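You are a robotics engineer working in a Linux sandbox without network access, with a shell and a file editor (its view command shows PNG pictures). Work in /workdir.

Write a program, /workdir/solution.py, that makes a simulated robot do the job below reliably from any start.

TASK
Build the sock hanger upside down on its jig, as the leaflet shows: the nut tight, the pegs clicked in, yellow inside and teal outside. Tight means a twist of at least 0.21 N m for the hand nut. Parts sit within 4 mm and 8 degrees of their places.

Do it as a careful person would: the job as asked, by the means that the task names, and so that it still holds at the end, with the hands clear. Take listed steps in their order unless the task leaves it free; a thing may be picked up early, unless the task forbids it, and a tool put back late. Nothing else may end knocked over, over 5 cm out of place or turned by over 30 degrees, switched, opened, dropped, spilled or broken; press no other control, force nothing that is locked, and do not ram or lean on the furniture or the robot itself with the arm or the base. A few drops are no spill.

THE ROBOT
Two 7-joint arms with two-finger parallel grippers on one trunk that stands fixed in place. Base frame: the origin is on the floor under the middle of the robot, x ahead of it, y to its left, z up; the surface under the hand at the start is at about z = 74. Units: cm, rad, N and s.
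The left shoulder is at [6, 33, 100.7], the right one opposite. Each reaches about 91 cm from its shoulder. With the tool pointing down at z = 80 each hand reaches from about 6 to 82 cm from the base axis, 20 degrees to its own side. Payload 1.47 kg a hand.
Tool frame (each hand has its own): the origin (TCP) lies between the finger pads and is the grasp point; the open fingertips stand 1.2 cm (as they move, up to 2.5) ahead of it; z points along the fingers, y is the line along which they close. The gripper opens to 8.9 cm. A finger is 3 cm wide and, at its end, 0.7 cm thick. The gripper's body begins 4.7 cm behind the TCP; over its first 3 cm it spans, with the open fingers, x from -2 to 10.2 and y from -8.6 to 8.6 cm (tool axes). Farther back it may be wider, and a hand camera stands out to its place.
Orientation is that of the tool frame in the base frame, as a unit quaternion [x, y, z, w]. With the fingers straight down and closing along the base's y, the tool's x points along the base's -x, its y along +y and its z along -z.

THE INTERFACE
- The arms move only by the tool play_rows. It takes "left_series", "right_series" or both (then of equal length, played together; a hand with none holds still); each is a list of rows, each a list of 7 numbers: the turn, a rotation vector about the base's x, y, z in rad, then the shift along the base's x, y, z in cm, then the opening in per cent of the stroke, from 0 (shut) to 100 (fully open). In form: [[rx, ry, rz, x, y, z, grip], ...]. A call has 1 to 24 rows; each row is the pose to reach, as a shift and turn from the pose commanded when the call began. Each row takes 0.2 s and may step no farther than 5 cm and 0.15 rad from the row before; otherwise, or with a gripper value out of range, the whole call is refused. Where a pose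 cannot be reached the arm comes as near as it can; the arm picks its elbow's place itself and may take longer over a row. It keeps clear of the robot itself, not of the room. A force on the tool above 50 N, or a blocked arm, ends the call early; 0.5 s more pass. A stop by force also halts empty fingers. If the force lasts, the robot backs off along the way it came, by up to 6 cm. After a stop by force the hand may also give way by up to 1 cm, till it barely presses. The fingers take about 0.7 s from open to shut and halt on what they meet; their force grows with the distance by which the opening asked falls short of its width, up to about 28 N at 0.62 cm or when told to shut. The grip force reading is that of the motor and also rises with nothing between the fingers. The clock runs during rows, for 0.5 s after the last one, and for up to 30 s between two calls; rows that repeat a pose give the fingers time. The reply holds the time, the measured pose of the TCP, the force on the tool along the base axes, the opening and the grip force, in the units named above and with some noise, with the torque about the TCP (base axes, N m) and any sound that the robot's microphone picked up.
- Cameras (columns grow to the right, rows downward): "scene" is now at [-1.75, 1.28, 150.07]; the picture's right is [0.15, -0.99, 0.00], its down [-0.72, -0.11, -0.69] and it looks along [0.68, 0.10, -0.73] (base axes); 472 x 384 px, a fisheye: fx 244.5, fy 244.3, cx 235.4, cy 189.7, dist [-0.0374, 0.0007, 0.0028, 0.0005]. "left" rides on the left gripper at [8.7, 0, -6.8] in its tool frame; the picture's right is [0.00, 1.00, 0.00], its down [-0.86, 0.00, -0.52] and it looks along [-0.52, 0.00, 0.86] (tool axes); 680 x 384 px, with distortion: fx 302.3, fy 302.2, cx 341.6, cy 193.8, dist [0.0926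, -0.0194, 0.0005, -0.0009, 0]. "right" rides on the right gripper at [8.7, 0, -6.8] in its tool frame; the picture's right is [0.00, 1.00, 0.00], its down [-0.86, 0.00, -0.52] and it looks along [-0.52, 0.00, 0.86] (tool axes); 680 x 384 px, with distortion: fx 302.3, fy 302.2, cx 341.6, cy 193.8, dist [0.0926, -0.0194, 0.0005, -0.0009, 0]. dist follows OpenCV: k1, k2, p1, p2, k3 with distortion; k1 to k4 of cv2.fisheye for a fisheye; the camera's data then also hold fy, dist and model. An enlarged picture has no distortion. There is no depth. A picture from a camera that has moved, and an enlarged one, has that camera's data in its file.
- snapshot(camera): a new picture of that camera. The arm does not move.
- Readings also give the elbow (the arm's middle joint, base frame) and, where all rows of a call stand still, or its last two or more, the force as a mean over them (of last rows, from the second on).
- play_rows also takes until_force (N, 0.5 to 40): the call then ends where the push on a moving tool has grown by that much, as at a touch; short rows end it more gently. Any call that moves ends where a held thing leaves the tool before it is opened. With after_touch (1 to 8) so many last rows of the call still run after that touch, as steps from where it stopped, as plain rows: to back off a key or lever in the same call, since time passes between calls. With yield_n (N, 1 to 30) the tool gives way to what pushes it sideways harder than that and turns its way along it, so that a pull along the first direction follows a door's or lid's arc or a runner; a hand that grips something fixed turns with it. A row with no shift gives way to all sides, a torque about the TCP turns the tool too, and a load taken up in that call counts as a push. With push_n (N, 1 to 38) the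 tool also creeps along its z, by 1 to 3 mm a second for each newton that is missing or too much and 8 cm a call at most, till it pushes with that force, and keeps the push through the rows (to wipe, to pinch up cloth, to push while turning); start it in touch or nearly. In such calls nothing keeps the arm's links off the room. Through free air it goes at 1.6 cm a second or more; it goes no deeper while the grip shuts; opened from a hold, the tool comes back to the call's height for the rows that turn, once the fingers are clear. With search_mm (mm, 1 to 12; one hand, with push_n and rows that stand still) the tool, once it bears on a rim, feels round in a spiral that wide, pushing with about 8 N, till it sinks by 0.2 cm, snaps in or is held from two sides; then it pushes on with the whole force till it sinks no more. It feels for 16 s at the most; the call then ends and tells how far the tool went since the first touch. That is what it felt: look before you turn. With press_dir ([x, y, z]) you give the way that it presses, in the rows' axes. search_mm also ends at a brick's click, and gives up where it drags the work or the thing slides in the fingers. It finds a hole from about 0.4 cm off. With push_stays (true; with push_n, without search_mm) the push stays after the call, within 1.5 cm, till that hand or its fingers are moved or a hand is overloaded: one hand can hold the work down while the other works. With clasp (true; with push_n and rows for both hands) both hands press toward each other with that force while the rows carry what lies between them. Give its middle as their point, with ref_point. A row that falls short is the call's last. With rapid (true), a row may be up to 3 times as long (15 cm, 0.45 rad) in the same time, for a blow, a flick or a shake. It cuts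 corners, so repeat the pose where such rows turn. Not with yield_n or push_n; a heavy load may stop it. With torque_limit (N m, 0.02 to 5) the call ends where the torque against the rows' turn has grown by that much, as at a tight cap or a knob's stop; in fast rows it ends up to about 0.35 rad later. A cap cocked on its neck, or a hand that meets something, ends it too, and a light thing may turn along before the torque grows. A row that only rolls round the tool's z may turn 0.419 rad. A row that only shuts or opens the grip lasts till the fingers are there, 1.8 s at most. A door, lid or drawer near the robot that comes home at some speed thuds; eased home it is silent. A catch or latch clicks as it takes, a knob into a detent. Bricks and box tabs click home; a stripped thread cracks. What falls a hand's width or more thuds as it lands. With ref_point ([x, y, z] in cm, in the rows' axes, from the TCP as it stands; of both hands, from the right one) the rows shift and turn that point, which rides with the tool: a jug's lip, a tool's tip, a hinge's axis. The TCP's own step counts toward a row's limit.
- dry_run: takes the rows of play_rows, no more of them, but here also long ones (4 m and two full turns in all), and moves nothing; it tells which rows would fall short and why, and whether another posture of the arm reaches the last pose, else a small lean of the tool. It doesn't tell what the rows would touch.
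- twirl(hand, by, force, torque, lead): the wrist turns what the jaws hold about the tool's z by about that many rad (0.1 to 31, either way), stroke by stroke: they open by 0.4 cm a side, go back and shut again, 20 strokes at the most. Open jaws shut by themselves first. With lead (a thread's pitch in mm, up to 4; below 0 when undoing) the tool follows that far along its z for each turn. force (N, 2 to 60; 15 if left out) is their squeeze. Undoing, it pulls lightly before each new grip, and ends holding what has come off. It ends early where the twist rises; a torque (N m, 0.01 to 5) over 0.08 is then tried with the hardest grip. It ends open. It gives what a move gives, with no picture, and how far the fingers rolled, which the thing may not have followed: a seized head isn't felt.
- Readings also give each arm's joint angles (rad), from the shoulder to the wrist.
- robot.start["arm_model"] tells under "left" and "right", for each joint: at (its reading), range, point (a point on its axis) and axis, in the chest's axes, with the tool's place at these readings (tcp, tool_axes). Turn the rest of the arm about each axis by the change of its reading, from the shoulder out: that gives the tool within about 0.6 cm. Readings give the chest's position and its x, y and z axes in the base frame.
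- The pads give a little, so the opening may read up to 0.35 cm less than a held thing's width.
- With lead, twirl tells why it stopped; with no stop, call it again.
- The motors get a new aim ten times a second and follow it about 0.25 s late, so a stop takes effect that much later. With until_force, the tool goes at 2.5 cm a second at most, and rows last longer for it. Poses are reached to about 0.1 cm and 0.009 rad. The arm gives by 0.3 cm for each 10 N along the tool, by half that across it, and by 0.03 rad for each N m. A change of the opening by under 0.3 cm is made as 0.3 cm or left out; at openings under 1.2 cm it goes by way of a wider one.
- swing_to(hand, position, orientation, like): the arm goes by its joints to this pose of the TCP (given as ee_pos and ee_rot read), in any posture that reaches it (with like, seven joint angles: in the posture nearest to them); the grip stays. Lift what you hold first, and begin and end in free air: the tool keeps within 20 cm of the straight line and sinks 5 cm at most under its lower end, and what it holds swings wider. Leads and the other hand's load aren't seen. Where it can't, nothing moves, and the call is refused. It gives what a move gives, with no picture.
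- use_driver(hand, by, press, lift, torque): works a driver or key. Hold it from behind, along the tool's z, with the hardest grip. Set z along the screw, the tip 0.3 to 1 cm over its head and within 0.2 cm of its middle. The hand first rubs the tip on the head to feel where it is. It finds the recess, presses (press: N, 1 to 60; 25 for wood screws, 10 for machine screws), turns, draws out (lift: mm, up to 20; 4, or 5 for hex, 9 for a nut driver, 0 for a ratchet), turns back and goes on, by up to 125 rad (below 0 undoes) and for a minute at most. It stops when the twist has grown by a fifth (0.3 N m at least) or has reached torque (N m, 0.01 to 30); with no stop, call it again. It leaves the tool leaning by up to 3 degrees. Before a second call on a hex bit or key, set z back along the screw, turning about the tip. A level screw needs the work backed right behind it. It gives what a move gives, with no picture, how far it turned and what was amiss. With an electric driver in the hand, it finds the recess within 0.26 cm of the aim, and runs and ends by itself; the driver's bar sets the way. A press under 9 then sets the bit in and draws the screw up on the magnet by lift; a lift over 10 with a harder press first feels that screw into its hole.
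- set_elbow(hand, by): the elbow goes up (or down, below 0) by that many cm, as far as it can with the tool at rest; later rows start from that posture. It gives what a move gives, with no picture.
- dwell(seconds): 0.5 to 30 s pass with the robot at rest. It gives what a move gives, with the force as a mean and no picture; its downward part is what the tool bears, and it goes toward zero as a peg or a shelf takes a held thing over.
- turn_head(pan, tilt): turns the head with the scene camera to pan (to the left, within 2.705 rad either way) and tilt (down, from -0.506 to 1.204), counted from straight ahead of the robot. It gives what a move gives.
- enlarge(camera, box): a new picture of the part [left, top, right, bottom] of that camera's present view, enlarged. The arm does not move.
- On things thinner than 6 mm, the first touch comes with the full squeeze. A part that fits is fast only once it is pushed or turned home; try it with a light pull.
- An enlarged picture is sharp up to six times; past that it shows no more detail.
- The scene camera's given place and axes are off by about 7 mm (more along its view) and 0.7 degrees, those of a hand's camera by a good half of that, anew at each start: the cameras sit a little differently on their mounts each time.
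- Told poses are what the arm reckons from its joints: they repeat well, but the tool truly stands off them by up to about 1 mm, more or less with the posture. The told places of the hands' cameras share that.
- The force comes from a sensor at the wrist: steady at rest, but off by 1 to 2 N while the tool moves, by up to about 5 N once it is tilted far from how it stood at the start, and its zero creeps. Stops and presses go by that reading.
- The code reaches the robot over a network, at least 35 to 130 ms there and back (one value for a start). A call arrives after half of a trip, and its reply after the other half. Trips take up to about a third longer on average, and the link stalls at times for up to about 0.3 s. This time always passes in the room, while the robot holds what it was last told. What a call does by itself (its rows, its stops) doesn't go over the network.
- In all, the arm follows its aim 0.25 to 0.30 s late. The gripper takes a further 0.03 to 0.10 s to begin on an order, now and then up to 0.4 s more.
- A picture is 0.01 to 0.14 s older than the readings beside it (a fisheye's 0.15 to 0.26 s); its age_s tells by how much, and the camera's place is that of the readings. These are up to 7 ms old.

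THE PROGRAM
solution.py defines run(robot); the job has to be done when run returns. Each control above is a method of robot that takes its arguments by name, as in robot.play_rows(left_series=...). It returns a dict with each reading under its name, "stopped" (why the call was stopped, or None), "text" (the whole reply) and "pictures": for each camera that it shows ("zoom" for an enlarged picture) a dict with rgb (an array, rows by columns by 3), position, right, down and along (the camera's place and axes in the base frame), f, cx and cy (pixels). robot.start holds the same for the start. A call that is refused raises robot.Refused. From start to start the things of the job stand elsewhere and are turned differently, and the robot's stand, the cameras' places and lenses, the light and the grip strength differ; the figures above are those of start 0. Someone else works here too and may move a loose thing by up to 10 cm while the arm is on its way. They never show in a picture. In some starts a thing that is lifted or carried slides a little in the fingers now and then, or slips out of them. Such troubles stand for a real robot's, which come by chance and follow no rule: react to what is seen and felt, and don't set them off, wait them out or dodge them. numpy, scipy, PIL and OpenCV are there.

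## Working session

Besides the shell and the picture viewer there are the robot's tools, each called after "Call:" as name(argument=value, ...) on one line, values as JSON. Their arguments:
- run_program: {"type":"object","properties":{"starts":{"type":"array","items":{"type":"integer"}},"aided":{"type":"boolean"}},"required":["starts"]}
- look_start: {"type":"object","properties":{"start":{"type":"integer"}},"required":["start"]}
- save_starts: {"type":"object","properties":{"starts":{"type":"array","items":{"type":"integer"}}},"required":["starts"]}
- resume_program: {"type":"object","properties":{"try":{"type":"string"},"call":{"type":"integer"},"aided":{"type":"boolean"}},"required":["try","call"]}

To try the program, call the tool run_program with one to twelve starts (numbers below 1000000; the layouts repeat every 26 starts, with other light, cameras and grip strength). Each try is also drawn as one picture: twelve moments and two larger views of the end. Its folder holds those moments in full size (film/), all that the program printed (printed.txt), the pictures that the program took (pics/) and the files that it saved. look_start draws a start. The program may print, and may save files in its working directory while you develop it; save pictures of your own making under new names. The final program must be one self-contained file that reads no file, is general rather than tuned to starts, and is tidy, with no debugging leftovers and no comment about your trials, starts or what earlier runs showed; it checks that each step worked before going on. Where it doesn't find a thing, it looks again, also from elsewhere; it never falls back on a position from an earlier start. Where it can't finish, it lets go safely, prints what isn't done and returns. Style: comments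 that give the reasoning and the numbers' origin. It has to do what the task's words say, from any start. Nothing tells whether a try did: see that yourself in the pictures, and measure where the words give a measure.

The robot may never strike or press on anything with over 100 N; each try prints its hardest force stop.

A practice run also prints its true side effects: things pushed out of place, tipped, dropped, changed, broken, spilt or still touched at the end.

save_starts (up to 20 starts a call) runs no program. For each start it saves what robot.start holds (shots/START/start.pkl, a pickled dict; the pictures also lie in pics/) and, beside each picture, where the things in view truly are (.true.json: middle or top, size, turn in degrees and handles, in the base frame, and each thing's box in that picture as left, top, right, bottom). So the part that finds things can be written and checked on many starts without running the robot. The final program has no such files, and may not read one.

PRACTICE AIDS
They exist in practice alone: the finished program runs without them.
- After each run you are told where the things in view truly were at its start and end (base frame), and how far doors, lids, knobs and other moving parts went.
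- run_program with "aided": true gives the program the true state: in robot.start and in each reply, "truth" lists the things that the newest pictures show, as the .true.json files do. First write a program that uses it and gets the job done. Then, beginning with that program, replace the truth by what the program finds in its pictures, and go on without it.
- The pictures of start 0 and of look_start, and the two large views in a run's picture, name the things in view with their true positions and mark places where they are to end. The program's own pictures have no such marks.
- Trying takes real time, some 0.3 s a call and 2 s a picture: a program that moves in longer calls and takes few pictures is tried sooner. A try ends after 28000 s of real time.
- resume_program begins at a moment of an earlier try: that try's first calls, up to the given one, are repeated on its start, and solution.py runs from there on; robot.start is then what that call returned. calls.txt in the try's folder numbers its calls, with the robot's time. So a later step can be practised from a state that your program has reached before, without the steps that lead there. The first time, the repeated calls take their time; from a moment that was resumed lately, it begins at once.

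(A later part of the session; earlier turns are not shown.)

```bash
cd /workdir && sed -n 400,730p src/i_job.py
```

```text
                raise Trouble(f'the {kind.name} slipped out of the fingers')
            if stopped:
                raise Trouble(f'the {kind.name} met something over its place')
            view = hand.look()
            self.measure_hold(hand, view)
            view = view.behind(kind.at(view.tool @ hand.held))
            if target.seat is not None:
                spin = inverse(bench.seat(kind, target.seat)) @ target.pose
                hand.correct_height(view, bench.follow_hub(view))
                target = target._replace(pose=bench.seat(kind, target.seat) @ spin)
            blocked = target.seat is not None and not bench.vacant(kind, target.pose, 0.4)
            if blocked or plan_put(bench, hand, kind, hand.held, [target]) is None:
                goals = seats(bench, kind, hand.shoulder)
                target = plan_put(bench, hand, kind, hand.held, goals + rests(bench, kind), leads_on(bench, self.hands, kind, TIERS[0], lambda part: goals))
                continue
            place = self.aim_at_socket(view, kind, target) if kind in PEGS.values() and target.seat is not None else target.pose
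            goal = place @ inverse(hand.held)
            print(' aim', (shift(z=HOVER[kind]) @ goal - hand.pose)[:3, 3].round(2), turn_between(hand.pose, goal).round(3), 'hub', bench.hub[:2, 3].round(2), round(np.degrees(heading(bench.hub)), 1), 'sag %.2f' % hand.sag)  # DEBUG
            if not near(hand.pose, shift(z=HOVER[kind]) @ goal, 1.0, 0.1):
                continue
            if self.set_down(hand, goal, target):
                return target
            hand.move(shift(z=HOVER[kind]) @ goal, step=0.6)
            if target.seat is None and not (kind in PEGS.values() and target.pose[2, 2] > 0.9):
                bench.bumps.append(Part(kind, target.pose).middle)
                bench.traces.append(bench.bumps[-1])
                raise Trouble(f'something lies where the {kind.name} was to rest')
        bench.hub_lost |= kind not in PEGS.values()
        raise Trouble(f'the {kind.name} does not go on')

    def measure_hold(self, hand, view):
        """How the part lies in the fingers: the pads fix it sideways, but it may slide and turn between them.

        Only a bar is long enough to show a millimetre of depth or a degree of tilt, so for the other parts
        those are taken to be as they were picked, unless they have plainly changed.
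        """
        kind, pads, spans = hand.kind, view.tool @ shift(z=tip_ahead(hand.width) - 0.6), (0.6, 0.25, 0.1)
        expected, spread = view.tool @ hand.held, [0.4, 0.03, 0.25, 0.015, 0.08, 0.015]
        pose, shares = fit([view], kind.edges, expected, spread, spans, pads)
        if kind in PEGS.values() and shares[0] < 0.55:
            start = slip_between(self.bench.sighting(view, kind), kind, expected, pads)
            pose, shares = max((pose, shares), fit([view], kind.edges, start, spread, spans, pads), key=lambda fitted: fitted[1][0])
        change = inverse(pads) @ pose @ inverse(expected) @ pads
        print(' hold', change[:3, 3].round(2), turn_between(np.eye(4), change).round(3), shares.round(2), looks_like(view, kind, pose), hand.width)  # DEBUG
        if kind is not BAR and abs(change[2, 3]) < 0.25 and abs(change[0, 2]) < 0.06:
            pose, shares = fit([view], kind.edges, expected, [0.3, 0.03, 0.04, 0.01, 0.01, 0.01], spans, pads)
            slide = (inverse(pads) @ pose @ inverse(expected) @ pads)[0, 3]
            print(' hold2 %.2f' % slide, shares.round(2))  # DEBUG
            if kind in PEGS.values() and abs(slide + 0.08) < 0.3:
                # Seen end on, a peg reads 0.08 cm short and scatters as much as its pick does, so the two are averaged.
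                pose = shift(*pads[:3, 0] * (0.08 - slide) / 2) @ pose
        if shares[0] > 0.4:
            hand.take_up(kind, inverse(view.tool) @ pose, hand.span)

    def aim_at_socket(self, view, kind, target):
        """The peg's place by the socket's own ring and its bar's edges; a bar has a degree of play between the ribs."""
        bar, ring = self.bench.seat(BAR, target.seat), RINGS[kind.tint]
        view = view.behind(self.bench.hanger_pieces(DISC, NUT, *PEGS.values()))

        def edges(view, pose):
            outline = BAR.outline(view, pose)
            return [ring, outline.only(abs(outline.points[:, 0] - SOCKET[kind.tint]) < 3)]

        pose, shares = fit([view], edges, bar, [0.2, 0.3, 0, 0, 0, 0.01], (0.4, 0.2, 0.1), bar @ shift(SOCKET[kind.tint]))
        print(' socket', (inverse(target.pose) @ pose @ inverse(bar) @ target.pose)[:3, 3].round(2), shares.round(2))  # DEBUG
        if shares.max() < 0.4 and view.shows(carry(bar, ring.points)).mean() > 0.5:
            raise Trouble('the socket is not where it should be')
        return pose @ inverse(bar) @ target.pose if shares.max() > 0.4 else target.pose

    def set_down(self, hand, goal, target):
        """Lowers the held part till the tool is at the goal; tells whether it got there."""
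        kind, seated = hand.kind, target.seat is not None
        # How far over its place the part can first touch: a bar the pin's top, the disc and the nut the stud's, a peg the hole's rim.
        free = {BAR: PIN_HEIGHT * seated, DISC: (STUD_HEIGHT - BAR_HEIGHT) * seated,
                NUT: (STUD_HEIGHT - BAR_HEIGHT - DISC_HEIGHT) * seated}.get(kind, PEG_PLUG * (target.pose[2, 2] > 0.9))
        hand.move(shift(z=max(free, 0.7) + 0.5) @ goal, step=1.0)
        zero, hand.clicked = hand.force, False
        # The nut comes down most slowly: its thread takes hold with a jerk that can shake the hanger.
        hand.feel(shift(z=-0.15 if free else -0.6) @ goal, 3, step=0.1 if seated and kind is NUT else 0.25)
        print(' down %.2f' % hand.above(goal), hand.force, hand.reply.get('heard'))  # DEBUG
        if not hand.holds(hand.span):
            return False
        if seated and kind is NUT:                   # it sinks 0.4 cm over the stud's tip before the thread takes it
            return 0.5 < hand.above(goal) < free - 0.2 or self.caught(hand, zero)
        if hand.above(goal) > max(free, 0.7) + 0.4:
            return False
        if seated and kind in PEGS.values():
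            return self.click_in(hand, goal, zero)
        if hand.above(goal) > 0.25 and free:
            hand.play([hand.pose] * 2, push_n=6, search_mm=4, press_dir=[0, 0, -1])
            print(' search %.2f' % hand.above(goal), hand.reply.get(f'the {hand.side} tool went since the first touch'), (hand.reply['stopped'] or '')[28:90])  # DEBUG
        return (hand.above(goal) < 0.25 or not free) and hand.holds(hand.span)

    @staticmethod
    def caught(hand, zero):
        """Whether the held part is fast on the hanger, which weighs 2.5 N and would follow it out of the jig; if so it is set back."""
        start = hand.pose
        hand.move(shift(z=0.6) @ start, step=0.15, rest=3)
        print(' caught?', (hand.force - zero).round(2))  # DEBUG
        if hand.force[2] > zero[2] - 0.8:
            return False
        hand.move(start, step=0.15)
        return True

    def click_in(self, hand, goal, zero):
        """Presses a peg that touches its bar home, and tells whether it clicked.

        Under 13 N a plug that has entered sinks by 0.15 cm or more, and one on the socket's rim does not sink at all.
        That one may still slip in as the load comes off; else it is set on a little aside. A sliding search would spin the hub.
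        """
        for peck in PECKS:
            aim = shift(*peck @ np.array([np.cross(goal[:3, 1], UP), goal[:3, 1]])) @ goal
            if any(peck):
                hand.play([shift(z=0.35) @ hand.pose, shift(z=hand.above(goal) + 0.35) @ aim])
                hand.feel(shift(z=-0.15) @ aim, 3, step=0.25)
                print(' peck %.2f' % hand.above(goal), peck)  # DEBUG
            touch = hand.above(goal)
            if touch < 0.15 and not hand.clicked or not hand.holds(hand.span):
                return False                         # it has missed the bar
            for force in (13, 3):
                if hand.above(goal) > touch - 0.1 and not hand.clicked:
                    self.push(hand, aim, zero, force, touch)
            if hand.clicked or hand.above(goal) < touch - 0.1:
                self.push(hand, aim, zero, CLICK_LIMIT, touch)
                self.push(hand, aim, zero, 3, touch)
                return hand.clicked or self.caught(hand, zero)
        return False

    @staticmethod
    def push(hand, aim, zero, force, touch):
        """Brings the load on a peg to this force, unless it clicks, or sinks by the plug's whole length without a click.

        Arm and pads give by 0.3 to 0.5 cm for 10 N and creep sideways; each step aims anew, and yields to a side load.
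        """
        aside = (hand.pose - aim)[:2, 3] / 2
        for _ in range(12):
            load = hand.force - zero
            if abs(force - load[2]) < 2.5 or force > load[2] and (hand.clicked or hand.above(aim) < touch - PEG_PLUG):
                break
            aside = np.clip(aside + 0.012 * load[:2], -0.25, 0.25)
            depth = np.clip((0.05 if load[2] < 20 else 0.032) * (force - load[2]), -1.0, 0.7 if load[2] < 5 else 0.45)
            hand.play([shift(*aside, hand.above(aim) - depth * part) @ aim for part in (0.5, 1, 1, 1)])
            print('  push %.2f' % hand.above(aim), (hand.force - zero).round(1), (hand.pose - aim)[:2, 3].round(2), hand.reply.get('heard') or '', hand.reply['stopped'] or '')  # DEBUG

    def release(self, hand, opening=None):
        if not hand.opening:
            hand.grip(opening or release_opening(hand.pose, hand.span))
        hand.take_up(None)
        if tips_over(hand.pose):
            hand.move(hand.pose @ shift(z=-3), step=1.0)
        hand.move(shift(z=6) @ hand.pose, step=1.5, rest=1)

    def place(self, hand, target):
        """Puts what the hand holds on its seat, or on a resting place, and checks that it is there."""
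        bench, kind = self.bench, hand.kind
        target = self.put(hand, target)
        grip, held = hand.pose, hand.held
        self.release(hand)
        view = hand.look()
        if target.seat is None:
            bench.lay(Part(kind, target.pose))
            bench.traces.append(target.pose[:3, 3])
            bench.scan(view)
            return
        bench.filled[kind].add(target.seat)
        hand.correct_height(view, bench.follow_hub(view))
        if kind is NUT:
            self.screw_on(hand, grip, held)
            return
        print(' after', looks_like(view, kind, bench.seat(kind, target.seat)), bench.hub[:2, 3].round(2), round(np.degrees(heading(bench.hub)), 1), 'sag %.2f' % hand.sag, 'swing', np.degrees(bench.swing).round(1))  # DEBUG
        if kind is BAR and lacks_pin(view, bench.seat(BAR, target.seat)):
            bench.filled[BAR].remove(target.seat)
            bench.hub_lost = True
            raise Trouble('the bar is not on its pin')
        if not looks_like(view, kind, bench.seat(kind, target.seat)):
            view = self.look_at(carry(bench.seat(kind, target.seat), kind.face), 26)
            if view:
                bench.follow_hub(view)
                bench.confirm(view, kind, target.seat)
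        if target.seat not in bench.filled[kind]:
            raise Trouble(f'the {kind.name} did not stay on')

    def tidy(self):
        """After a trouble: lays down a part that is still held, to be taken anew, and notes where one was lost."""
        bench = self.bench
        for hand in self.hands:
            for attempt in range(3):
                if hand.kind and hand.holds(hand.span):
                    with contextlib.suppress(Trouble):
                        hand.feel(shift(z=3) @ hand.pose, 5)
                        targets = ([] if attempt == 1 else rests(bench, hand.kind)) + clearings(bench, hand.kind, hand.pose @ hand.held)
                        self.place(hand, plan_put(bench, hand, hand.kind, hand.held, targets))
            if hand.kind:
                bench.traces.append((hand.pose @ hand.held)[:3, 3])
                with contextlib.suppress(Trouble):
                    if hand.holds(hand.span):        # no place would do, so it goes down on whatever is beneath
                        hand.feel(shift(z=TABLE - hand.pose[2, 3]) @ hand.pose, 3)
                        self.release(hand)
                hand.take_up(None)

    # ---- the nut
    def steady(self, hand):
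        """The hub would spin with the nut, so this hand holds the end of a bar, leaning out of the turning hand's way."""
        bench, centre = self.bench, self.bench.jig[:3, 3]
        turning = [Drum(centre, 12, JIG_TOP + 10.3, JIG_TOP + 45), Drum(centre, 7.5, JIG_TOP + 3.3, JIG_TOP + 10.3)]
        ways = []
        for bar in bench.fitted(BAR):
            grasp = grasps(bar, 2.6)
            slack = np.minimum(hand.slack(grasp.tool), hand.slack(grasp.tool @ shift(z=-APPROACH)))
            costs = grasp.cost + shun_cost(grasp.tool, self.shunned) - 2 * unit(bar.middle - centre) @ unit(hand.shoulder - self.other(hand).shoulder)
            ways += [(costs[k], bar, grasp.tool[k]) for k in np.flatnonzero((slack > 2) & (abs(grasp.opening - 2.9) < 0.01))]
        for _, bar, tool in sorted(ways, key=lambda way: way[0]):
            path = tool @ shifts(np.linspace(-APPROACH, 0, 3)[:, None] * UP)
            if hand.room(path, 2.9, bench.solids(but=bar)).min() > 0 and hand.room(path, 2.9, turning).min() > 0.5:
                hand.opening, hand.parked = 2.9, False
                hand.travel(path[0], bench.solids() + turning)
                blocked = hand.feel(tool, 5)
                if not blocked:
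                    hand.grip(0)
                if blocked or not hand.holds(BAR_WIDTH):
                    self.shunned.append(tool)
                    hand.grip(2.9)
                    hand.move(path[0])
                    raise Trouble('the hanger could not be held')
                return path[0], turning
        raise Trouble('no bar can be held')

    @contextlib.contextmanager
    def at_nut(self, hand, grip, held):
        """For as long as this lasts, the other hand holds the hanger and this one is round the nut, with the tool at grip."""
        other = self.other(hand)
        for _ in range(4):
            if not near(hand.pose, shift(z=6) @ grip, 1, 0.1):
                hand.opening = NUT_WIDTH + 2.4
                self.go(hand, shift(z=6) @ grip)
            try:
                back, turning = self.steady(other)
                break
            except Trouble as trouble:
                print('Trouble:', trouble)
                self.park(other, [Drum(grip[:3, 3], 12, JIG_TOP + 10.3, JIG_TOP + 45)])
                hand.grip(NUT_WIDTH + 2.4)
                hand.feel(grip, 6)
                hand.grip(0)                         # this sets a hub that has tilted back into the jig
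                self.release(hand, NUT_WIDTH + 2.4)
                self.inspect(NUT)
        else:
            raise DeadEnd('the hanger cannot be held, so the nut cannot be turned')
        try:
            hand.move(grip, step=1.0)
            hand.take_up(NUT, held, NUT_WIDTH)
            yield Wrench(hand)
        except Trouble:
            self.bench.filled[NUT].clear()
            raise
        finally:
            other.grip(2.9)
            other.move(back)
            self.park(other, turning)

    def screw_on(self, hand, grip, held):
        """Screws the nut tight, which was let go on the stud's tip with the tool at grip.

        The jerk with which the thread takes hold may have thrown a bar off its pin; then the nut comes off again.
        """
        with self.at_nut(hand, grip, held) as wrench:
            wrench.tighten()
            grip = shift(z=hand.above(grip)) @ grip
            self.release(hand)
        self.inspect(NUT)
        if self.bench.lacking(BAR):
            with self.at_nut(hand, grip, held) as wrench:
                wrench.take_off(NUT_RUN, 'a bar has left its pin')

    # ---- the whole
    def assemble(self):
        """Fits part after part in the leaflet's order; a part may go by a resting place, and a few tries may fail."""
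        bench, order, troubles = self.bench, list(NEEDED), 0
        for _ in range(TRIES):
            kind = next((kind for kind in order if bench.lacking(kind)), None)
            if kind is None:
                return
            if kind is BAR and bench.filled[DISC]:
                kind = DISC                          # it has to come off again first
            try:
                if bench.hub_lost:
                    self.recover_hub()
                    continue
                self.place(*self.pick(kind))
                if not bench.lacking(kind) and NEEDED[kind] > 1:
                    self.inspect(kind)
            except Trouble as trouble:
                troubles, bench.upset = troubles + 1, True
                if isinstance(trouble, Stuck) and kind is PEGS['yellow'] is not order[-1]:
                    order[-2:] = order[:-3:-1]       # the teal pegs in the rack may be what hides it or is in the way
                elif isinstance(trouble, DeadEnd) or troubles > TROUBLES:
                    raise
                print('Trouble:', trouble)
                self.tidy()
                self.inspect(kind)
                if not isinstance(trouble, Stuck):
                    self.search(lambda: len(bench.supply(kind)) >= bench.lacking(kind))
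                    for peg in [part for part in bench.loose if part.kind is kind and kind in PEGS.values()]:
                        self.study(peg)
        raise DeadEnd('it took too many tries')

    def build(self):
        try:
            self.survey()
            self.assemble()
            print('The sock hanger is built.')
        except Exception as trouble:                 # whatever it is, the hands still have to let go and draw back
            print(__import__('traceback').format_exc()[-900:])  # DEBUG
            self.tidy()
            lacking = {kind.name: self.bench.lacking(kind) if self.bench else count for kind, count in NEEDED.items()}
            print(f'Not finished: {trouble}. Still to be fitted:', ', '.join(f'{count} x {name}' for name, count in lacking.items() if count))
        for hand in self.hands:
            with contextlib.suppress(Trouble):
                self.park(hand)


def run(robot):
    Job(robot).build()
```

```bash
cd /workdir && ls runs | tail -5 && d=$(ls -d runs/049* | head -1) && ls $d && find $d -name printed.txt | head -2 | xargs -I{} sh -c 'cut -c1-200 {} | head -150'
```

```text
048_start308
048_start309
048_start310
048_start311
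049_start308
calls.txt
dbg.txt
film
film.png
log.pkl
pics
printed.txt
solution.py
states.pkl
Trouble: the bar is not on its pin
Trouble: the bar does not go on
Not finished: the test ends before the pegs. Still to be fitted: 6 x yellow peg, 6 x teal peg
```

```bash
cd /workdir && sed -n 1,120p src/f_spot.py && cat my/x308.py my/state.py rec.py | head -120
```

```text
# ---------------------------------------------------------------- finding the loose parts in a picture
def ground(view, level, cell):
    """Points on a level, as far as the picture is sharp enough there."""
    height = view.eye[2] - level
    ahead = view.pose[:3, 2] * height / max(-view.pose[2, 2], 0.7)
    return sheet([*(view.eye + ahead)[:2], level], min(1.5 * height, 42), cell)


def peaks(score, least, apart):
    """The places of a score's highest values, at least so many cells apart."""
    found = []
    tops = np.argwhere((score >= least) & (score == cv2.dilate(score, np.ones((5, 5)))))
    for cell in sorted(map(tuple, tops), key=lambda cell: -score[cell]):
        if all(np.hypot(cell[0] - other[0], cell[1] - other[1]) > apart for other in found):
            found.append(cell)
    return found


def likeness(view, kind, pose):
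    """About 1 if the picture has the part's colour, or a bar's ends, rings and hole, where this pose puts them; -1 if it has not."""
    if kind is BAR:
        return bar_score(view, pose[None])[0] - 0.35
    points = carry(pose, kind.face)
    shown = view.shows(points)
    return 2 * view.read(view.tint(kind.tint), points[shown]).mean() - 1 if shown.mean() > 0.25 else 0.0


def looks_like(view, kind, pose):
    return likeness(view, kind, pose) > 0.2


def pixels_for(view, point, length):
    return max(1, round(length * view.focal[0] / np.linalg.norm(point - view.eye)))


def plainly_missing(view, kind, pose):
    """Glare may bleach a face and a pose may be off, so the colour has to be lacking up to 0.8 cm round the whole shape."""
    if kind is BAR:
        return likeness(view, kind, pose) < -0.6
    shape, width = view.cover(kind.at(pose)), 2 * pixels_for(view, pose[:3, 3], 0.8) + 1
    colour = (view.tint(kind.tint) > 0.5) * cv2.dilate(shape, np.ones((width, width))) * (1 - view.hidden)
    return view.shows(carry(pose, kind.face)).mean() > 0.5 and colour.sum() < 0.08 * (shape * (1 - view.hidden)).sum()


def lacks_pin(view, pose):
    """A seated bar has the pin's blue top in its hole: blue exceeds red there by 0.2 to 0.6 of the bar's white. An empty hole is dark."""
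    hole = carry(pose, np.vstack([radius * spokes(8) for radius in (0.05, 0.15, 0.25)]) + (PIN_HEIGHT - BAR_HEIGHT) * UP)
    pin = np.sort(view.read(view.mixed((-1, 0, 1)), hole))[-8:].mean()
    return view.shows(hole).all() and pin < 0.14 * view.read(view.mixed((0, 0, 1)), carry(pose, line(X, 2 * X))).mean()


def settle(view, kind, pose, span):
    """Fits a part that rests on something level; gives it, or None if it is not there."""
    middle = carry(pose, [kind.middle])[0]
    spin = 0 if kind in (DISC, NUT) else 0.2
    pose, shares = fit([view], kind.edges, pose, [span, span, 0, 0, 0, spin], (span, span / 2.5, 0.12), shift(*middle))
    return Part(kind, pose, np.linalg.norm(middle - view.eye)) if shares[0] > 0.4 and looks_like(view, kind, pose) else None


def spot_round(view, kind, level):
    """The disc or the nut: a spot of its colour and size, with none of that colour round it."""
    cell, radius = 0.3, kind.high[0]
    points = ground(view, level + (0.4 if kind is DISC else 0.9), cell)
    tint, shown = view.plan(view.tint(kind.tint), points)
    shown = shown.astype(np.float32)
    share = ring_mean(shown, 0, radius / cell)
    score = ring_mean(tint * shown, 0, radius / cell) / np.maximum(share, 0.55) - 2 * ring_mean(tint * shown, radius / cell + 1, radius / cell + 5)
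    parts = [settle(view, kind, kind.resting(points[cell], np.eye(4), level), 0.8) for cell in peaks(score, 0.5, 2 * radius / cell)[:2]]
    return [part for part in parts if part]


def whiteness(view):
    """Bright and not green: the bars stand out in it from the green table, and from the wood, which has little blue."""
    if 'white' not in view.channels:
        view.channels['white'] = view.logs[0] + view.logs[2] - view.logs[1]
    return view.channels['white']


def ridges(view, level):
    """White strips as long as a bar and darker on both sides all along: their middles and headings, best first."""
    cell = 0.3
    points = ground(view, level + BAR_HEIGHT / 2, cell)
    white, shown = view.plan(whiteness(view), points)
    size, length = white.shape[::-1], round(10.5 / cell)
    best, headings = np.zeros(white.shape, np.float32), np.zeros(white.shape)
    for angle in np.arange(36) * np.pi / 36:
        # In the turned plan, a strip with this heading runs down the columns; closing along them fills its holes.
        spin = cv2.getRotationMatrix2D(((size[0] - 1) / 2,) * 2, -np.degrees(angle), 1.0)
        seen = cv2.blur(cv2.warpAffine(shown.astype(np.float32), spin, size), (1, 3)) > 0.99
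        strip = cv2.blur(cv2.warpAffine(white, spin, size), (3, 3))
        filled = np.where(seen, cv2.morphologyEx(strip, cv2.MORPH_CLOSE, np.ones((9, 1))), np.nan)
        strip = np.where(seen, strip, np.nan)
        sides = [np.fmin(np.roll(strip, 5 * side, 1), np.roll(strip, 8 * side, 1)) for side in (-1, 1)]
        ridge = filled - np.fmax(*sides)
        known = np.isfinite(ridge)
        share = cv2.blur(known.astype(np.float32), (1, length))
        score = cv2.erode(np.where(known, ridge, 9).astype(np.float32), np.ones((length, 1))) * share * (share > 0.55)
        score = cv2.warpAffine(score, spin, size, flags=cv2.INTER_NEAREST | cv2.WARP_INVERSE_MAP)
        headings[score > best] = angle
        best = np.maximum(best, score)
    red, _, blue = view.logs
    neutral = abs(cv2.medianBlur(view.plan(red - blue, points)[0], 3)) < 0.4
    return [(points[cell], headings[cell]) for cell in peaks(best * cv2.dilate(neutral.astype(np.float32), np.ones((3, 3))), 0.1, 6)]


def readings(view, channel, poses, points, rise=0.0):
    """A channel at the points of each pose, raised by so much; not a number where the picture does not show them."""
    points = carry(poses, points) + rise * UP
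    return np.where(view.shows(points), view.read(channel, points), np.nan)


def end_score(view, poses):
    """For each pose of a bar, up to 0.25 for each end with something darker beyond it; what is hidden does not count."""
    white, half = whiteness(view), BAR_HEIGHT / 2
    face = np.fmax.reduce(readings(view, white, poses, grid([1.5, 3, 4.5, 7.5, 9, 10.5], [0], [-half]), half), -1)
    # Seen aslant, the bar's own end hides one of the two places beyond it, so the darker one counts.
    beyond = np.minimum(*[readings(view, white, poses, grid([BAR_FROM - 0.7, BAR_TO + 0.7], [0], [-half]), rise) for rise in (half, -half)])
    return np.nansum(np.tanh((face[:, None] - beyond) / 0.25) - 0.5, -1) / 2



_pick0,_put0,_rel0=Job.pick,Job.put,Job.release
def _pick(self,kind):
    if not hasattr(self,'began'):
        self.began=True; hand=self.hands[1]; hand.take_up(BAR,np.eye(4),1.2)
        def put(hand,target): del self.put; return target
        def release(hand): del self.release; hand.take_up(None)
        self.put,self.release=put,release
        return hand,Target(0,self.bench.seat(BAR,0),0)
    if kind in PEGS.values(): raise DeadEnd('the test ends before the pegs')
    return _pick0(self,kind)
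Job.pick=_pick

_STATE=b'\x80\x04\x95\xfa\x13\x00\x00\x00\x00\x00\x00}\x94(\x8c\x04call\x94KH\x8c\tarm_model\x94}\x94(\x8c\x04left\x94}\x94(\x8c\x02at\x94]\x94(G?\xdc&\x02\xc9\x08\x1c.G\xbf\xcdl\roTK\xb2G?\xd7\x19z$\x89LDG?\xfb\xae\xa7G\xd8\x05\xe6G?\xb4\xa4*\xed\x13\x941G?\xfa\x03\xe4%\xae\xe62G\xc0\x02\xc4g8\x1d}\xbfe\x8c\x05range\x94]\x94(]\x94(G\xc0\x08oD\x91)\x88\x90G@\x08oD\x91)\x88\x90e]\x94(G\xc0\x002V\xff\xc1\x15\xdfG@\x00y\xd5\xe4\xa3\x83\'e]\x94(G\xc0\x08oD\x91)\x88\x90G@\x08oD\x91)\x88\x90e]\x94(G\xbf\xaa\xce\xee\x0f<\xb3\xe5G@\tE\xbc\x01\xa3n/e]\x94(G\xc0\x08oD\x91)\x88\x90G@\x08oD\x91)\x88\x90e]\x94(G\xbf\xfa\x87i\xec,\xe4eG@\x08\xda\x80If{_e]\x94(G\xc0\x08oD\x91)\x88\x90G@\x08oD\x91)\x88\x90ee\x8c\x05point\x94]\x94(]\x94(G@\x18\x00\x00\x00\x00\x00\x00G@@\x80\x00\x00\x00\x00\x00G\x00\x00\x00\x00\x00\x00\x00\x00e]\x94(G@\x18\x00\x00\x00\x00\x00\x00G@@\x80\x00\x00\x00\x00\x00G\x00\x00\x00\x00\x00\x00\x00\x00e]\x94(G\xbf\xa4z\xe1G\xae\x14{G@A\xeb\x85\x1e\xb8Q\xecG@<\x87\xae\x14z\xe1He]\x94(G@\x0c\x00\x00\x00\x00\x00\x00G@@\x10\xa3\xd7\n=qG@=\xa6fffffe]\x94(G@:\xa8\xf5\xc2\x8f\\)G@\x1e333333G@C\xa3\xd7\n=p\xa4e]\x94(G@:\xa8\xf5\xc2\x8f\\)G@\x1e333333G@C\xa3\xd7\n=p\xa4e]\x94(G@?\xfa\xe1G\xae\x14{G@\x00\xe1G\xae\x14z\xe1G@=\x97\n=p\xa3\xd7ee\x8c\x04axis\x94]\x94(]\x94(G\x00\x00\x00\x00\x00\x00\x00\x00G\x00\x00\x00\x00\x00\x00\x00\x00G\xbf\xf0\x00\x00\x00\x00\x00\x00e]\x94(G?\xdb>\xab6z\x0f\x91G?\xec\xf4\x1f!-w2G\x00\x00\x00\x00\x00\x00\x00\x00e]\x94(G?\xcad\xc2\xf87\xb4\xa2G\xbf\xb8\xd4\xfd\xf3\xb6E\xa2G\xbf\xef(\x8c\xe7\x03\xaf\xb8e]\x94(G?\xe6\xb3g\xa0\xf9\tlG?\xe6h\t\xd4\x95\x18+G?\xb4\x9b\xa5\xe3S\xf7\xcfe]\x94(G\xbf\xe6V\xd5\xcf\xaa\xcd\x9fG?\xe6\xd7s\x18\xfcPHG\xbf\xac\xac\x081&\xe9ye]\x94(G?\xe6\xe0u\xf6\xfd!\xffG?\xe6_\xd8\xad\xab\x9fVG\x00\x00\x00\x00\x00\x00\x00\x00e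]\x94(G\xbfF\xf0\x06\x8d\xb8\xba\xc7G?C\xa9*0U2aG?\xf0\x00\x00\x00\x00\x00\x00ee\x8c\x06slides\x94]\x94(\x89\x89\x89\x89\x89\x89\x89e\x8c\x03tcp\x94]\x94(G@?\xfdp\xa3\xd7\n=G@\x00\xe1G\xae\x14z\xe1G@-8Q\xeb\x85\x1e\xb8e\x8c\ttool_axes\x94]\x94(]\x94(G\xbf\xf0\x00\x00\x00\x00\x00\x00G?J6\xe2\xeb\x1cC-G\xbfF\xf0\x06\x8d\xb8\xba\xc7e]\x94(G?J6\xe2\xeb\x1cC-G?\xf0\x00\x00\x00\x00\x00\x00G\xbfC\xa9*0U2ae]\x94(G?F\xf0\x06\x8d\xb8\xba\xc7G\xbfC\xa9*0U2aG\xbf\xf0\x00\x00\x00\x00\x00\x00eeu\x8c\x05right\x94}\x94(h\x06]\x94(G\xbf\xf1\x19E\xb6\xc3v\x0cG\xbf\xd8\xac\xaf\xf6\xd30\x94G?\xe6\x8e\xdeT\xb4\x8d;G?\xff\xee\xb7\x02`,\x91G?\xcf\xbe\xca\xab\x8a\\\xe6G?\xf7.\xfb*\xae)tG@\x05\xab\xe3}\xe99\xebeh\x08]\x94(]\x94(G\xc0\x08oD\x91)\x88\x90G@\x08oD\x91)\x88\x90e]\x94(G\xc0\x002V\xff\xc1\x15\xdfG@\x00y\xd5\xe4\xa3\x83\'e]\x94(G\xc0\x08oD\x91)\x88\x90G@\x08oD\x91)\x88\x90e]\x94(G\xbf\xaa\xce\xee\x0f<\xb3\xe5G@\tE\xbc\x01\xa3n/e]\x94(G\xc0\x08oD\x91)\x88\x90G@\x08oD\x91)\x88\x90e]\x94(G\xbf\xfa\x87i\xec,\xe4eG@\x08\xda\x80If{_e]\x94(G\xc0\x08oD\x91)\x88\x90G@\x08oD\x91)\x88\x90eeh\x11]\x94(]\x94(G@\x18\x00\x00\x00\x00\x00\x00G\xc0@\x80\x00\x00\x00\x00\x00G\x00\x00\x00\x00\x00\x00\x00\x00e]\x94(G@\x18\x00\x00\x00\x00\x00\x00G\xc0@\x80\x00\x00\x00\x00\x00G\x00\x00\x00\x00\x00\x00\x00\x00e]\x94(G?\xe6ffffffG\xc07W\n=p\xa3\xd7G@;&fffffe]\x94(G@\x15\xd7\n=p\xa3\xd7G\xc08\xf333333G@<\xa6fffffe]\x94(G@B\xfa\xe1G\xae\x14{G\xc0B\xea=p\xa3\xd7\nG@?\xf5\xc2\x8f\\(\xf6e]\x94(G@B\xfa\xe1G\xae\x14{G\xc0B\xea=p\xa3\xd7\nG@?\xf5\xc2\x8f\\(\xf6e]\x94(G@Fo\\(\xf5\xc2\x8fG\xc0D\x82\x8f\\(\xf5\xc3G@6E\x1e\xb8Q\xeb\x85eeh\x1a]\x94(]\x94(G\x00\x00\x00\x00\x00\x00\x00\x00G\x00\x00\x00\x00\x00\x00\x00\x00G?\xf0\x00\x00\x00\x00\x00\x00e]\x94(G?\xec\r\x1bqu\x8e"G?\xde\xcd\x9e\x83\xe4%\xafG\x00\x00\x00\x00\x00\x00\x00\x00e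]\x94(G\xbf\xc7+\x02\x0cI\xba^G?\xd5\x19\xce\x07_o\xd2G?\xed\xa6\xb5\x0b\x0f\'\xbbe]\x94(G?\xd8<\x9e\xec\xbf\xb1[G?\xec\x92\xa3\x05S&\x18G\xbf\xcf1\x8f\xc5\x04\x81oe]\x94(G?\xec\xd9\x16\x87+\x02\x0cG\xbf\xda\x97\x8dO\xdf;dG\xbf\xbf\x00h\xdb\x8b\xacqe]\x94(G?\xda\xcaW\xa7\x86\xc2\'G?\xed\x0f\xf9rGE9G?\x1a6\xe2\xeb\x1cC-e]\x94(G?:6\xe2\xeb\x1cC-G\xbf\x1a6\xe2\xeb\x1cC-G\xbf\xf0\x00\x00\x00\x00\x00\x00eeh#]\x94(\x89\x89\x89\x89\x89\x89\x89eh%]\x94(G@Fo\\(\xf5\xc2\x8fG\xc0D\x82\x8f\\(\xf5\xc3G@\x1d(\xf5\xc2\x8f\\)eh\']\x94(]\x94(G\xbf\xf0\x00\x00\x00\x00\x00\x00G\xbfJ6\xe2\xeb\x1cC-G\xbf:6\xe2\xeb\x1cC-e]\x94(G\xbfJ6\xe2\xeb\x1cC-G?\xf0\x00\x00\x00\x00\x00\x00G\xbf\x1a6\xe2\xeb\x1cC-e]\x94(G?:6\xe2\xeb\x1cC-G\xbf\x1a6\xe2\xeb\x1cC-G\xbf\xf0\x00\x00\x00\x00\x00\x00eeuu\x8c\x05hands\x94]\x94((\x8c\x16numpy._core.multiarray\x94\x8c\x0c_reconstruct\x94\x93\x94\x8c\x05numpy\x94\x8c\x07ndarray\x94\x93\x94K\x00\x85\x94C\x01b\x94\x87\x94R\x94(K\x01K\x04K\x04\x86\x94hR\x8c\x05dtype\x94\x93\x94\x8c\x02f8\x94\x89\x88\x87\x94R\x94(K\x03\x8c\x01<\x94NNNJ\xff\xff\xff\xffJ\xff\xff\xff\xffK\x00t\x94b\x89C\x80\xa7\xcf\x83O\xd9p;?G\t\x86\xe7\xb1c\xeb\xbfF6\xd6<\xd0\x8b\xe0\xbf\x1e#\xc6\x8f\xc3_!@\xb5\x9e5\x9c\xfb\xff\xef?\xdf\xb6\x80s\xd3\xd6V?\xa5\xc9c\'\xfb\x89X\xbf^\x98\x06C\x08\x9e\xbe?\xe9#\x83[\th`?\xbf\xa5\x13\xa7\xcc\x8b\xe0\xbf\xc9\xfb\x02_\xafc\xeb?\xdff1\x01+\xc5\x1b\xc0\x00\x00\x00\x00\x00\x00\x00\x00\x00\x00\x00\x00\x00\x00\x00\x00\x00\x00\x00\x00\x00\x00\x00\x00\x00\x00\x00\x00\x00\x00\xf0?\x94t\x94bG\x00\x00\x00\x00\x00\x00\x00\x00\x88G@\x08\x00\x00\x00\x00\x00\x00t\x94(hQhTK\x00\x85\x94hV\x87\x94R\x94(K\x01K\x04K\x04\x86\x94h^\x89C\x80\xa3\x08\x93Q\xaf\xe11\xbf\x16m\xe0\x8d\xafh\xeb\xbf\x11\xeb\x9a\xae\x8a\x83\xe0\xbf\x10\xdf\xa5\xcdN\xe5!@\x11\x16\x944\xfa\xff\xef?\xb5T\x19\xd7m\xd3O?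 \xff%~~\x89a\xbf\rGe\xbc\xbd\xc5\xcd\xbf\xc6H\xe0c\x84 c?\x96X\xaa\xea\x88\x83\xe0\xbf6<\x02\t\xaah\xeb?\xceb\x818\xae\x0c\x1c\xc0\x00\x00\x00\x00\x00\x00\x00\x00\x00\x00\x00\x00\x00\x00\x00\x00\x00\x00\x00\x00\x00\x00\x00\x00\x00\x00\x00\x00\x00\x00\xf0?\x94t\x94bG\x00\x00\x00\x00\x00\x00\x00\x00\x89G@\x03333333t\x94e\x8c\x05bench\x94}\x94(\x8c\x03jig\x94hQhTK\x00\x85\x94hV\x87\x94R\x94(K\x01K\x04K\x04\x86\x94h^\x89C\x80\x00\x00\x00\x00\x00\x00\xf0?\x00\x00\x00\x00\x00\x00\x00\x00\x00\x00\x00\x00\x00\x00\x00\x00\x031\x16\xfc\xfe\xfcF@\x00\x00\x00\x00\x00\x00\x00\x00\x00\x00\x00\x00\x00\x00\xf0?\x00\x00\x00\x00\x00\x00\x00\x00\x15\xff\x0f\xb1\x0c(&\xc0\x00\x00\x00\x00\x00\x00\x00\x00\x00\x00\x00\x00\x00\x00\x00\x00\x00\x00\x00\x00\x00\x00\xf0?\xecQ\xb8\x1e\x85kT@\x00\x00\x00\x00\x00\x00\x00\x00\x00\x00\x00\x00\x00\x00\x00\x00\x00\x00\x00\x00\x00\x00\x00\x00\x00\x00\x00\x00\x00\x00\xf0?\x94t\x94b\x8c\x03hub\x94hQhTK\x00\x85\x94hV\x87\x94R\x94(K\x01K\x04K\x04\x86\x94h^\x89C\x80F\xa9\xcd\xc25#\xeb?*\xdd\xac>\x19\xf5\xe0\xbf\x00\x00\x00\x00\x00\x00\x00\x00\x031\x16\xfc\xfe\xfcF@*\xdd\xac>\x19\xf5\xe0?F\xa9\xcd\xc25#\xeb?\x00\x00\x00\x00\x00\x00\x00\x00\x15\xff\x0f\xb1\x0c(&\xc0\x00\x00\x00\x00\x00\x00\x00\x00\x00\x00\x00\x00\x00\x00\x00\x00\x00\x00\x00\x00\x00\x00\xf0?\xecQ\xb8\x1e\x85kT@\x00\x00\x00\x00\x00\x00\x00\x00\x00\x00\x00\x00\x00\x00\x00\x00\x00\x00\x00\x00\x00\x00\x00\x00\x00\x00\x00\x00\x00\x00\xf0?\x94t\x94b\x8c\x07leaflet\x94hQhTK\x00\x85\x94hV\x87\x94R\x94(K\x01K\x04K\x04\x86\x94h^\x89C\x80\x96\x8de\x95\\\xfe\xef?gX\xa5\xcd\x87z\x94?\x00\x00\x00\x00\x00\x00\x00\x00\x82\x18\x0b~\x7f^R@gX\xa5\xcd\x87z\x94\xbf\x96\x8de\x95\\\xfe\xef?\x00\x00\x00\x00\x00\x00\x00\x00\x15\xff\x0f\xb1\x0c($\xc0\x00\x00\x00\x00\x00\x00\x00\x00\x00\x00\x00\x00\x00\x00\x00\x00\x00\x00\x00\x00\x00\x00\xf0?\x00\x00\x00\x00\x00\x80R@\x00\x00\x00\x00\x00\x00\x00\x00\x00\x00\x00\x00\x00\x00\x00\x00\x00\x00\x00\x00\x00\x00\x00\x00\x00\x00\x00\x00\x00\x00\xf0?\x94t\x94b\x8c\x04rack\x94hQhTK\x00\x85\x94hV\x87\x94R\x94(K\x01K\x04K\x04\x86\x94h^\x89C\x80O\x11|\xb0\x9e\x82\x98?\x83\xa3\x90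)\xa7\xfd\xef?\x89P\x89\xed\xc1\x94x>\xa0{\x92X\xbdwA@\xa8\xa3\x90)\xa7\xfd\xef\xbf\x83\x12|\xb0\x9e\x82\x98?\xf4\xa5N\x8f\xa7\xbaF\xbe\xcc\x0b\xa0D\xbf\x83A\xc0RK<\xb6\xf6mK\xbe\xad\xa7\xf1\x9e\x8b\x81x\xbe\xd9\xff\xff\xff\xff\xff\xef?\xff\x81\xc9\xcc\xcc\xacR@\x00\x00\x00\x00\x00\x00\x00\x00\x00\x00\x00\x00\x00\x00\x00\x00\x00\x00\x00\x00\x00\x00\x00\x00\x00\x00\x00\x00\x00\x00\xf0?\x94t\x94b\x8c\x05slots\x94]\x94(hQhTK\x00\x85\x94hV\x87\x94R\x94(K\x01K\x04K\x04\x86\x94h^\x89C\x80\x00\x00\x00\x00\x00\x00\xf0?\x00\x00\x00\x00\x00\x00\x00\x00\x00\x00\x00\x00\x00\x00\x00\x00\x00\x00\x00\x00\x00\x00\x12\xc0\x00\x00\x00\x00\x00\x00\x00\x00\x00\x00\x00\x00\x00\x00\xf0?\x00\x00\x00\x00\x00\x00\x00\x00433333\x19\xc0\x00\x00\x00\x00\x00\x00\x00\x00\x00\x00\x00\x00\x00\x00\x00\x00\x00\x00\x00\x00\x00\x00\xf0?\x00\x00\x00\x00\x00\x00\x00\x00\x00\x00\x00\x00\x00\x00\x00\x00\x00\x00\x00\x00\x00\x00\x00\x00\x00\x00\x00\x00\x00\x00\x00\x00\x00\x00\x00\x00\x00\x00\xf0?\x94t\x94b\x8c\x06yellow\x94\x86\x94hQhTK\x00\x85\x94hV\x87\x94R\x94(K\x01K\x04K\x04\x86\x94h^\x89C\x80\x00\x00\x00\x00\x00\x00\xf0?\x00\x00\x00\x00\x00\x00\x00\x00\x00\x00\x00\x00\x00\x00\x00\x00\x00\x00\x00\x00\x00\x00\x00\x00\x00\x00\x00\x00\x00\x00\x00\x00\x00\x00\x00\x00\x00\x00\xf0?\x00\x00\x00\x00\x00\x00\x00\x00433333\x19\xc0\x00\x00\x00\x00\x00\x00\x00\x00\x00\x00\x00\x00\x00\x00\x00\x00\x00\x00\x00\x00\x00\x00\xf0?\x00\x00\x00\x00\x00\x00\x00\x00\x00\x00\x00\x00\x00\x00\x00\x00\x00\x00\x00\x00\x00\x00\x00\x00\x00\x00\x00\x00\x00\x00\x00\x00\x00\x00\x00\x00\x00\x00\xf0?\x94t\x94bh\x91\x86\x94hQhTK\x00\x85\x94hV\x87\x94R\x94(K\x01K\x04K\x04\x86\x94h^\x89C\x80\x00\x00\x00\x00\x00\x00\xf0?\x00\x00\x00\x00\x00\x00\x00\x00\x00\x00\x00\x00\x00\x00\x00\x00\x00\x00\x00\x00\x00\x00\x12@\x00\x00\x00\x00\x00\x00\x00\x00\x00\x00\x00\x00\x00\x00\xf0?\x00\x00\x00\x00\x00\x00\x00\x00433333\x19\xc0\x00\x00\x00\x00\x00\x00\x00\x00\x00\x00\x00\x00\x00\x00\x00\x00\x00\x00\x00\x00\x00\x00\xf0?\x00\x00\x00\x00\x00\x00\x00\x00\x00\x00\x00\x00\x00\x00\x00\x00\x00\x00\x00\x00\x00\x00\x00\x00\x00\x00\x00\x00\x00\x00\x00\x00\x00\x00\x00\x00\x00\x00\xf0?\x94t\x94bh\x91\x86\x94hQhTK\x00\x85\x94hV\x87\x94R\x94(K\x01K\x04K\x04\x86\x94h^\x89C\x80\x00\x00\x00\x00\x00\x00\xf0?\x00\x00\x00\x00\x00\x00\x00\x00\x00\x00\x00\x00\x00\x00\x00\x00\x00\x00\x00\x00\x00\x00\x12\xc0\x00\x00\x00\x00\x00\x00\x00\x00\x00\x00\x00\x00\x00\x00\xf0?\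x00\x00\x00\x00\x00\x00\x00\x00\xcd\xcc\xcc\xcc\xcc\xcc\x00\xc0\x00\x00\x00\x00\x00\x00\x00\x00\x00\x00\x00\x00\x00\x00\x00\x00\x00\x00\x00\x00\x00\x00\xf0?\x00\x00\x00\x00\x00\x00\x00\x00\x00\x00\x00\x00\x00\x00\x00\x00\x00\x00\x00\x00\x00\x00\x00\x00\x00\x00\x00\x00\x00\x00\x00\x00\x00\x00\x00\x00\x00\x00\xf0?\x94t\x94bh\x91\x86\x94hQhTK\x00\x85\x94hV\x87\x94R\x94(K\x01K\x04K\x04\x86\x94h^\x89C\x80\x00\x00\x00\x00\x00\x00\xf0?\x00\x00\x00\x00\x00\x00\x00\x00\x00\x00\x00\x00\x00\x00\x00\x00\x00\x00\x00\x00\x00\x00\x00\x00\x00\x00\x00\x00\x00\x00\x00\x00\x00\x00\x00\x00\x00\x00\xf0?\x00\x00\x00\x00\x00\x00\x00\x00\xcd\xcc\xcc\xcc\xcc\xcc\x00\xc0\x00\x00\x00\x00\x00\x00\x00\x00\x00\x00\x00\x00\x00\x00\x00\x00\x00\x00\x00\x00\x00\x00\xf0?\x00\x00\x00\x00\x00\x00\x00\x00\x00\x00\x00\x00\x00\x00\x00\x00\x00\x00\x00\x00\x00\x00\x00\x00\x00\x00\x00\x00\x00\x00\x00\x00\x00\x00\x00\x00\x00\x00\xf0?\x94t\x94bh\x91\x86\x94hQhTK\x00\x85\x94hV\x87\x94R\x94(K\x01K\x04K\x04\x86\x94h^\x89C\x80\x00\x00\x00\x00\x00\x00\xf0?\x00\x00\x00\x00\x00\x00\x00\x00\x00\x00\x00\x00\x00\x00\x00\x00\x00\x00\x00\x00\x00\x00\x12@\x00\x00\x00\x00\x00\x00\x00\x00\x00\x00\x00\x00\x00\x00\xf0?\x00\x00\x00\x00\x00\x00\x00\x00\xcd\xcc\xcc\xcc\xcc\xcc\x00\xc0\x00\x00\x00\x00\x00\x00\x00\x00\x00\x00\x00\x00\x00\x00\x00\x00\x00\x00\x00\x00\x00\x00\xf0?\x00\x00\x00\x00\x00\x00\x00\x00\x00\x00\x00\x00\x00\x00\x00\x00\x00\x00\x00\x00\x00\x00\x00\x00\x00\x00\x00\x00\x00\x00\x00\x00\x00\x00\x00\x00\x00\x00\xf0?\x94t\x94bh\x91\x86\x94hQhTK\x00\x85\x94hV\x87\x94R\x94(K\x01K\x04K\x04\x86\x94h^\x89C\x80\x00\x00\x00\x00\x00\x00\xf0?\x00\x00\x00\x00\x00\x00\x00\x00\x00\x00\x00\x00\x00\x00\x00\x00\x00\x00\x00\x00\x00\x00\x12\xc0\x00\x00\x00\x00\x00\x00\x00\x00\x00\x00\x00\x00\x00\x00\xf0?\x00\x00\x00\x00\x00\x00\x00\x00\xcd\xcc\xcc\xcc\xcc\xcc\x00@\x00\x00\x00\x00\x00\x00\x00\x00\x00\x00\x00\x00\x00\x00\x00\x00\x00\x00\x00\x00\x00\x00\xf0?\x00\x00\x00\x00\x00\x00\x00\x00\x00\x00\x00\x00\x00\x00\x00\x00\x00\x00\x00\x00\x00\x00\x00\x00\x00\x00\x00\x00\x00\x00\x00\x00\x00\x00\x00\x00\x00\x00\xf0?\x94t\x94b\x8c\x04teal\x94\x86\x94hQhTK\x00\x85\x94hV\x87\x94R\x94(K\x01K\x04K\x04\x86\x94h^\x89C\x80\x00\x00\x00\x00\x00\x00\xf0?\x00\x00\x00\x00\x00\x00\x00\x00\x00\x00\x00\x00\x00\x00\x00\x00\x00\x00\x00\x00\x00\x00\x00\x00\x00\x00\x00\x00\x00\x00\x00\x00\x00\x00\x00\x00\x00\x00\xf0?\x00\x00\x00\x00\x00\x00\x00\x00\xcd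\xcc\xcc\xcc\xcc\xcc\x00@\x00\x00\x00\x00\x00\x00\x00\x00\x00\x00\x00\x00\x00\x00\x00\x00\x00\x00\x00\x00\x00\x00\xf0?\x00\x00\x00\x00\x00\x00\x00\x00\x00\x00\x00\x00\x00\x00\x00\x00\x00\x00\x00\x00\x00\x00\x00\x00\x00\x00\x00\x00\x00\x00\x00\x00\x00\x00\x00\x00\x00\x00\xf0?\x94t\x94bh\xbc\x86\x94hQhTK\x00\x85\x94hV\x87\x94R\x94(K\x01K\x04K\x04\x86\x94h^\x89C\x80\x00\x00\x00\x00\x00\x00\xf0?\x00\x00\x00\x00\x00\x00\x00\x00\x00\x00\x00\x00\x00\x00\x00\x00\x00\x00\x00\x00\x00\x00\x12@\x00\x00\x00\x00\x00\x00\x00\x00\x00\x00\x00\x00\x00\x00\xf0?\x00\x00\x00\x00\x00\x00\x00\x00\xcd\xcc\xcc\xcc\xcc\xcc\x00@\x00\x00\x00\x00\x00\x00\x00\x00\x00\x00\x00\x00\x00\x00\x00\x00\x00\x00\x00\x00\x00\x00\xf0?\x00\x00\x00\x00\x00\x00\x00\x00\x00\x00\x00\x00\x00\x00\x00\x00\x00\x00\x00\x00\x00\x00\x00\x00\x00\x00\x00\x00\x00\x00\x00\x00\x00\x00\x00\x00\x00\x00\xf0?\x94t\x94bh\xbc\x86\x94hQhTK\x00\x85\x94hV\x87\x94R\x94(K\x01K\x04K\x04\x86\x94h^\x89C\x80\x00\x00\x00\x00\x00\x00\xf0?\x00\x00\x00\x00\x00\x00\x00\x00\x00\x00\x00\x00\x00\x00\x00\x00\x00\x00\x00\x00\x00\x00\x12\xc0\x00\x00\x00\x00\x00\x00\x00\x00\x00\x00\x00\x00\x00\x00\xf0?\x00\x00\x00\x00\x00\x00\x00\x00433333\x19@\x00\x00\x00\x00\x00\x00\x00\x00\x00\x00\x00\x00\x00\x00\x00\x00\x00\x00\x00\x00\x00\x00\xf0?\x00\x00\x00\x00\x00\x00\x00\x00\x00\x00\x00\x00\x00\x00\x00\x00\x00\x00\x00\x00\x00\x00\x00\x00\x00\x00\x00\x00\x00\x00\x00\x00\x00\x00\x00\x00\x00\x00\xf0?\x94t\x94bh\xbc\x86\x94hQhTK\x00\x85\x94hV\x87\x94R\x94(K\x01K\x04K\x04\x86\x94h^\x89C\x80\x00\x00\x00\x00\x00\x00\xf0?\x00\x00\x00\x00\x00\x00\x00\x00\x00\x00\x00\x00\x00\x00\x00\x00\x00\x00\x00\x00\x00\x00\x00\x00\x00\x00\x00\x00\x00\x00\x00\x00\x00\x00\x00\x00\x00\x00\xf0?\x00\x00\x00\x00\x00\x00\x00\x00433333\x19@\x00\x00\x00\x00\x00\x00\x00\x00\x00\x00\x00\x00\x00\x00\x00\x00\x00\x00\x00\x00\x00\x00\xf0?\x00\x00\x00\x00\x00\x00\x00\x00\x00\x00\x00\x00\x00\x00\x00\x00\x00\x00\x00\x00\x00\x00\x00\x00\x00\x00\x00\x00\x00\x00\x00\x00\x00\x00\x00\x00\x00\x00\xf0?\x94t\x94bh\xbc\x86\x94hQhTK\x00\x85\x94hV\x87\x94R\x94(K\x01K\x04K\x04\x86\x94h^\x89C\x80\x00\x00\x00\x00\x00\x00\xf0?\x00\x00\x00\x00\x00\x00\x00\x00\x00\x00\x00\x00\x00\x00\x00\x00\x00\x00\x00\x00\x00\x00\x12@\x00\x00\x00\x00\x00\x00\x00\x00\x00\x00\x00\x00\x00\x00\xf0?\x00\x00\x00\x00\x00\x00\x00\x00433333\x19@\x00\x00\x00\x00\x00\x00\x00\x00\x00\x00\x00\x00\x00\x00\x00\x00\x00\x00\x00\x00\x00\x0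0\xf0?\x00\x00\x00\x00\x00\x00\x00\x00\x00\x00\x00\x00\x00\x00\x00\x00\x00\x00\x00\x00\x00\x00\x00\x00\x00\x00\x00\x00\x00\x00\x00\x00\x00\x00\x00\x00\x00\x00\xf0?\x94t\x94bh\xbc\x86\x94e\x8c\track_lost\x94\x89\x8c\x08hub_lost\x94\x89\x8c\x05upset\x94\x89\x8c\x05bumps\x94]\x94\x8c\x06traces\x94]\x94\x8c\x05swing\x94hQhTK\x00\x85\x94hV\x87\x94R\x94(K\x01K\x06\x85\x94h^\x89C0\x00\x00\x00\x00\x00\x00\x00\x00\x00\x00\x00\x00\x00\x00\x00\x00\x00\x00\x00\x00\x00\x00\x00\x00\x00\x00\x00\x00\x00\x00\x00\x00\x00\x00\x00\x00\x00\x00\x00\x00\x00\x00\x00\x00\x00\x00\x00\x00\x94t\x94bu\x8c\x05loose\x94]\x94\x8c\x06filled\x94}\x94(\x8c\x03bar\x94\x8f\x94(K\x01K\x04K\x05\x90\x8c\x04disc\x94\x8f\x94\x8c\x03nut\x94\x8f\x94\x8c\nyellow peg\x94\x8f\x94\x8c\x08teal peg\x94\x8f\x94uu.'


import pickle as _pk, traceback as _tb, time as _tm
_KINDS={k.name:k for k in NEEDED}
class Rec:
    def __init__(s,robot):
        s._r=robot; s.start=robot.start; s.Refused=robot.Refused; s.log=[('start',{},robot.start)]; s.states={}; s.base=0
        if '_STATE' in globals():
            st=_pk.loads(_STATE); s.base=st['call']; s.start=dict(s.dwell(seconds=0.5)); s.start['arm_model']=st['arm_model']
    def __getattr__(s,name):
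        f=getattr(s._r,name)
        def g(**k):
            r=f(**k); s.log.append((name,k,r)); return r
        return g
def _dump(job):
    b=job.bench; R=job.robot; call=len(R.log)-1+R.base
    R.states[call]=_pk.dumps(dict(call=call,arm_model=R.start['arm_model'],hands=[(h.mount,h.sag,h.parked,h.opening) for h in job.hands],
        bench={k:v for k,v in b.__dict__.items() if k not in('loose','filled','sightings')},loose=[(p.kind.name,p.pose,p.range) for p in b.loose],filled={k.name:v for k,v in b.filled.items()}))
    return call
def _load(job):
    st=_pk.loads(_STATE); b=job.bench=Bench(np.zeros(3),np.eye(4)); b.__dict__.update(st['bench'])
    b.loose=[Part(_KINDS[n],p,r) for n,p,r in st['loose']]; b.filled={_KINDS[n]:v for n,v in st['filled'].items()}
    for h,(h.mount,h.sag,h.parked,h.opening) in zip(job.hands,st['hands']): h.note(h.reply)
_transfer=Job.pick
def _tr(self,kind):
    print('@',_dump(self),kind.name,'cpu %.0f'%_tm.process_time()); return _transfer(self,kind)
Job.pick=_tr
if '_STATE' in globals(): Job.survey=_load
import builtins as _bi
_said=set()
_dbg=open('dbg.txt','w')
def print(*a):
    t=' '.join(map(str,a)); _dbg.write(t+'\n'); _dbg.flush()
    if t.startswith(('Trouble','No pic','Not fin','The sock','!')) and t[:40] not in _said and (len(_said)<12 or t[0]!='T'): _said.add(t[:40]); _bi.print(t[:150])
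_run=run
def run(robot):
    robot=Rec(robot)
    try: _run(robot)
    except Exception: print('!',_tb.format_exc()[-1500:])
    finally:
        _pk.dump(robot.log,open('log.pkl','wb')); _pk.dump(robot.states,open('states.pkl','wb'))
```

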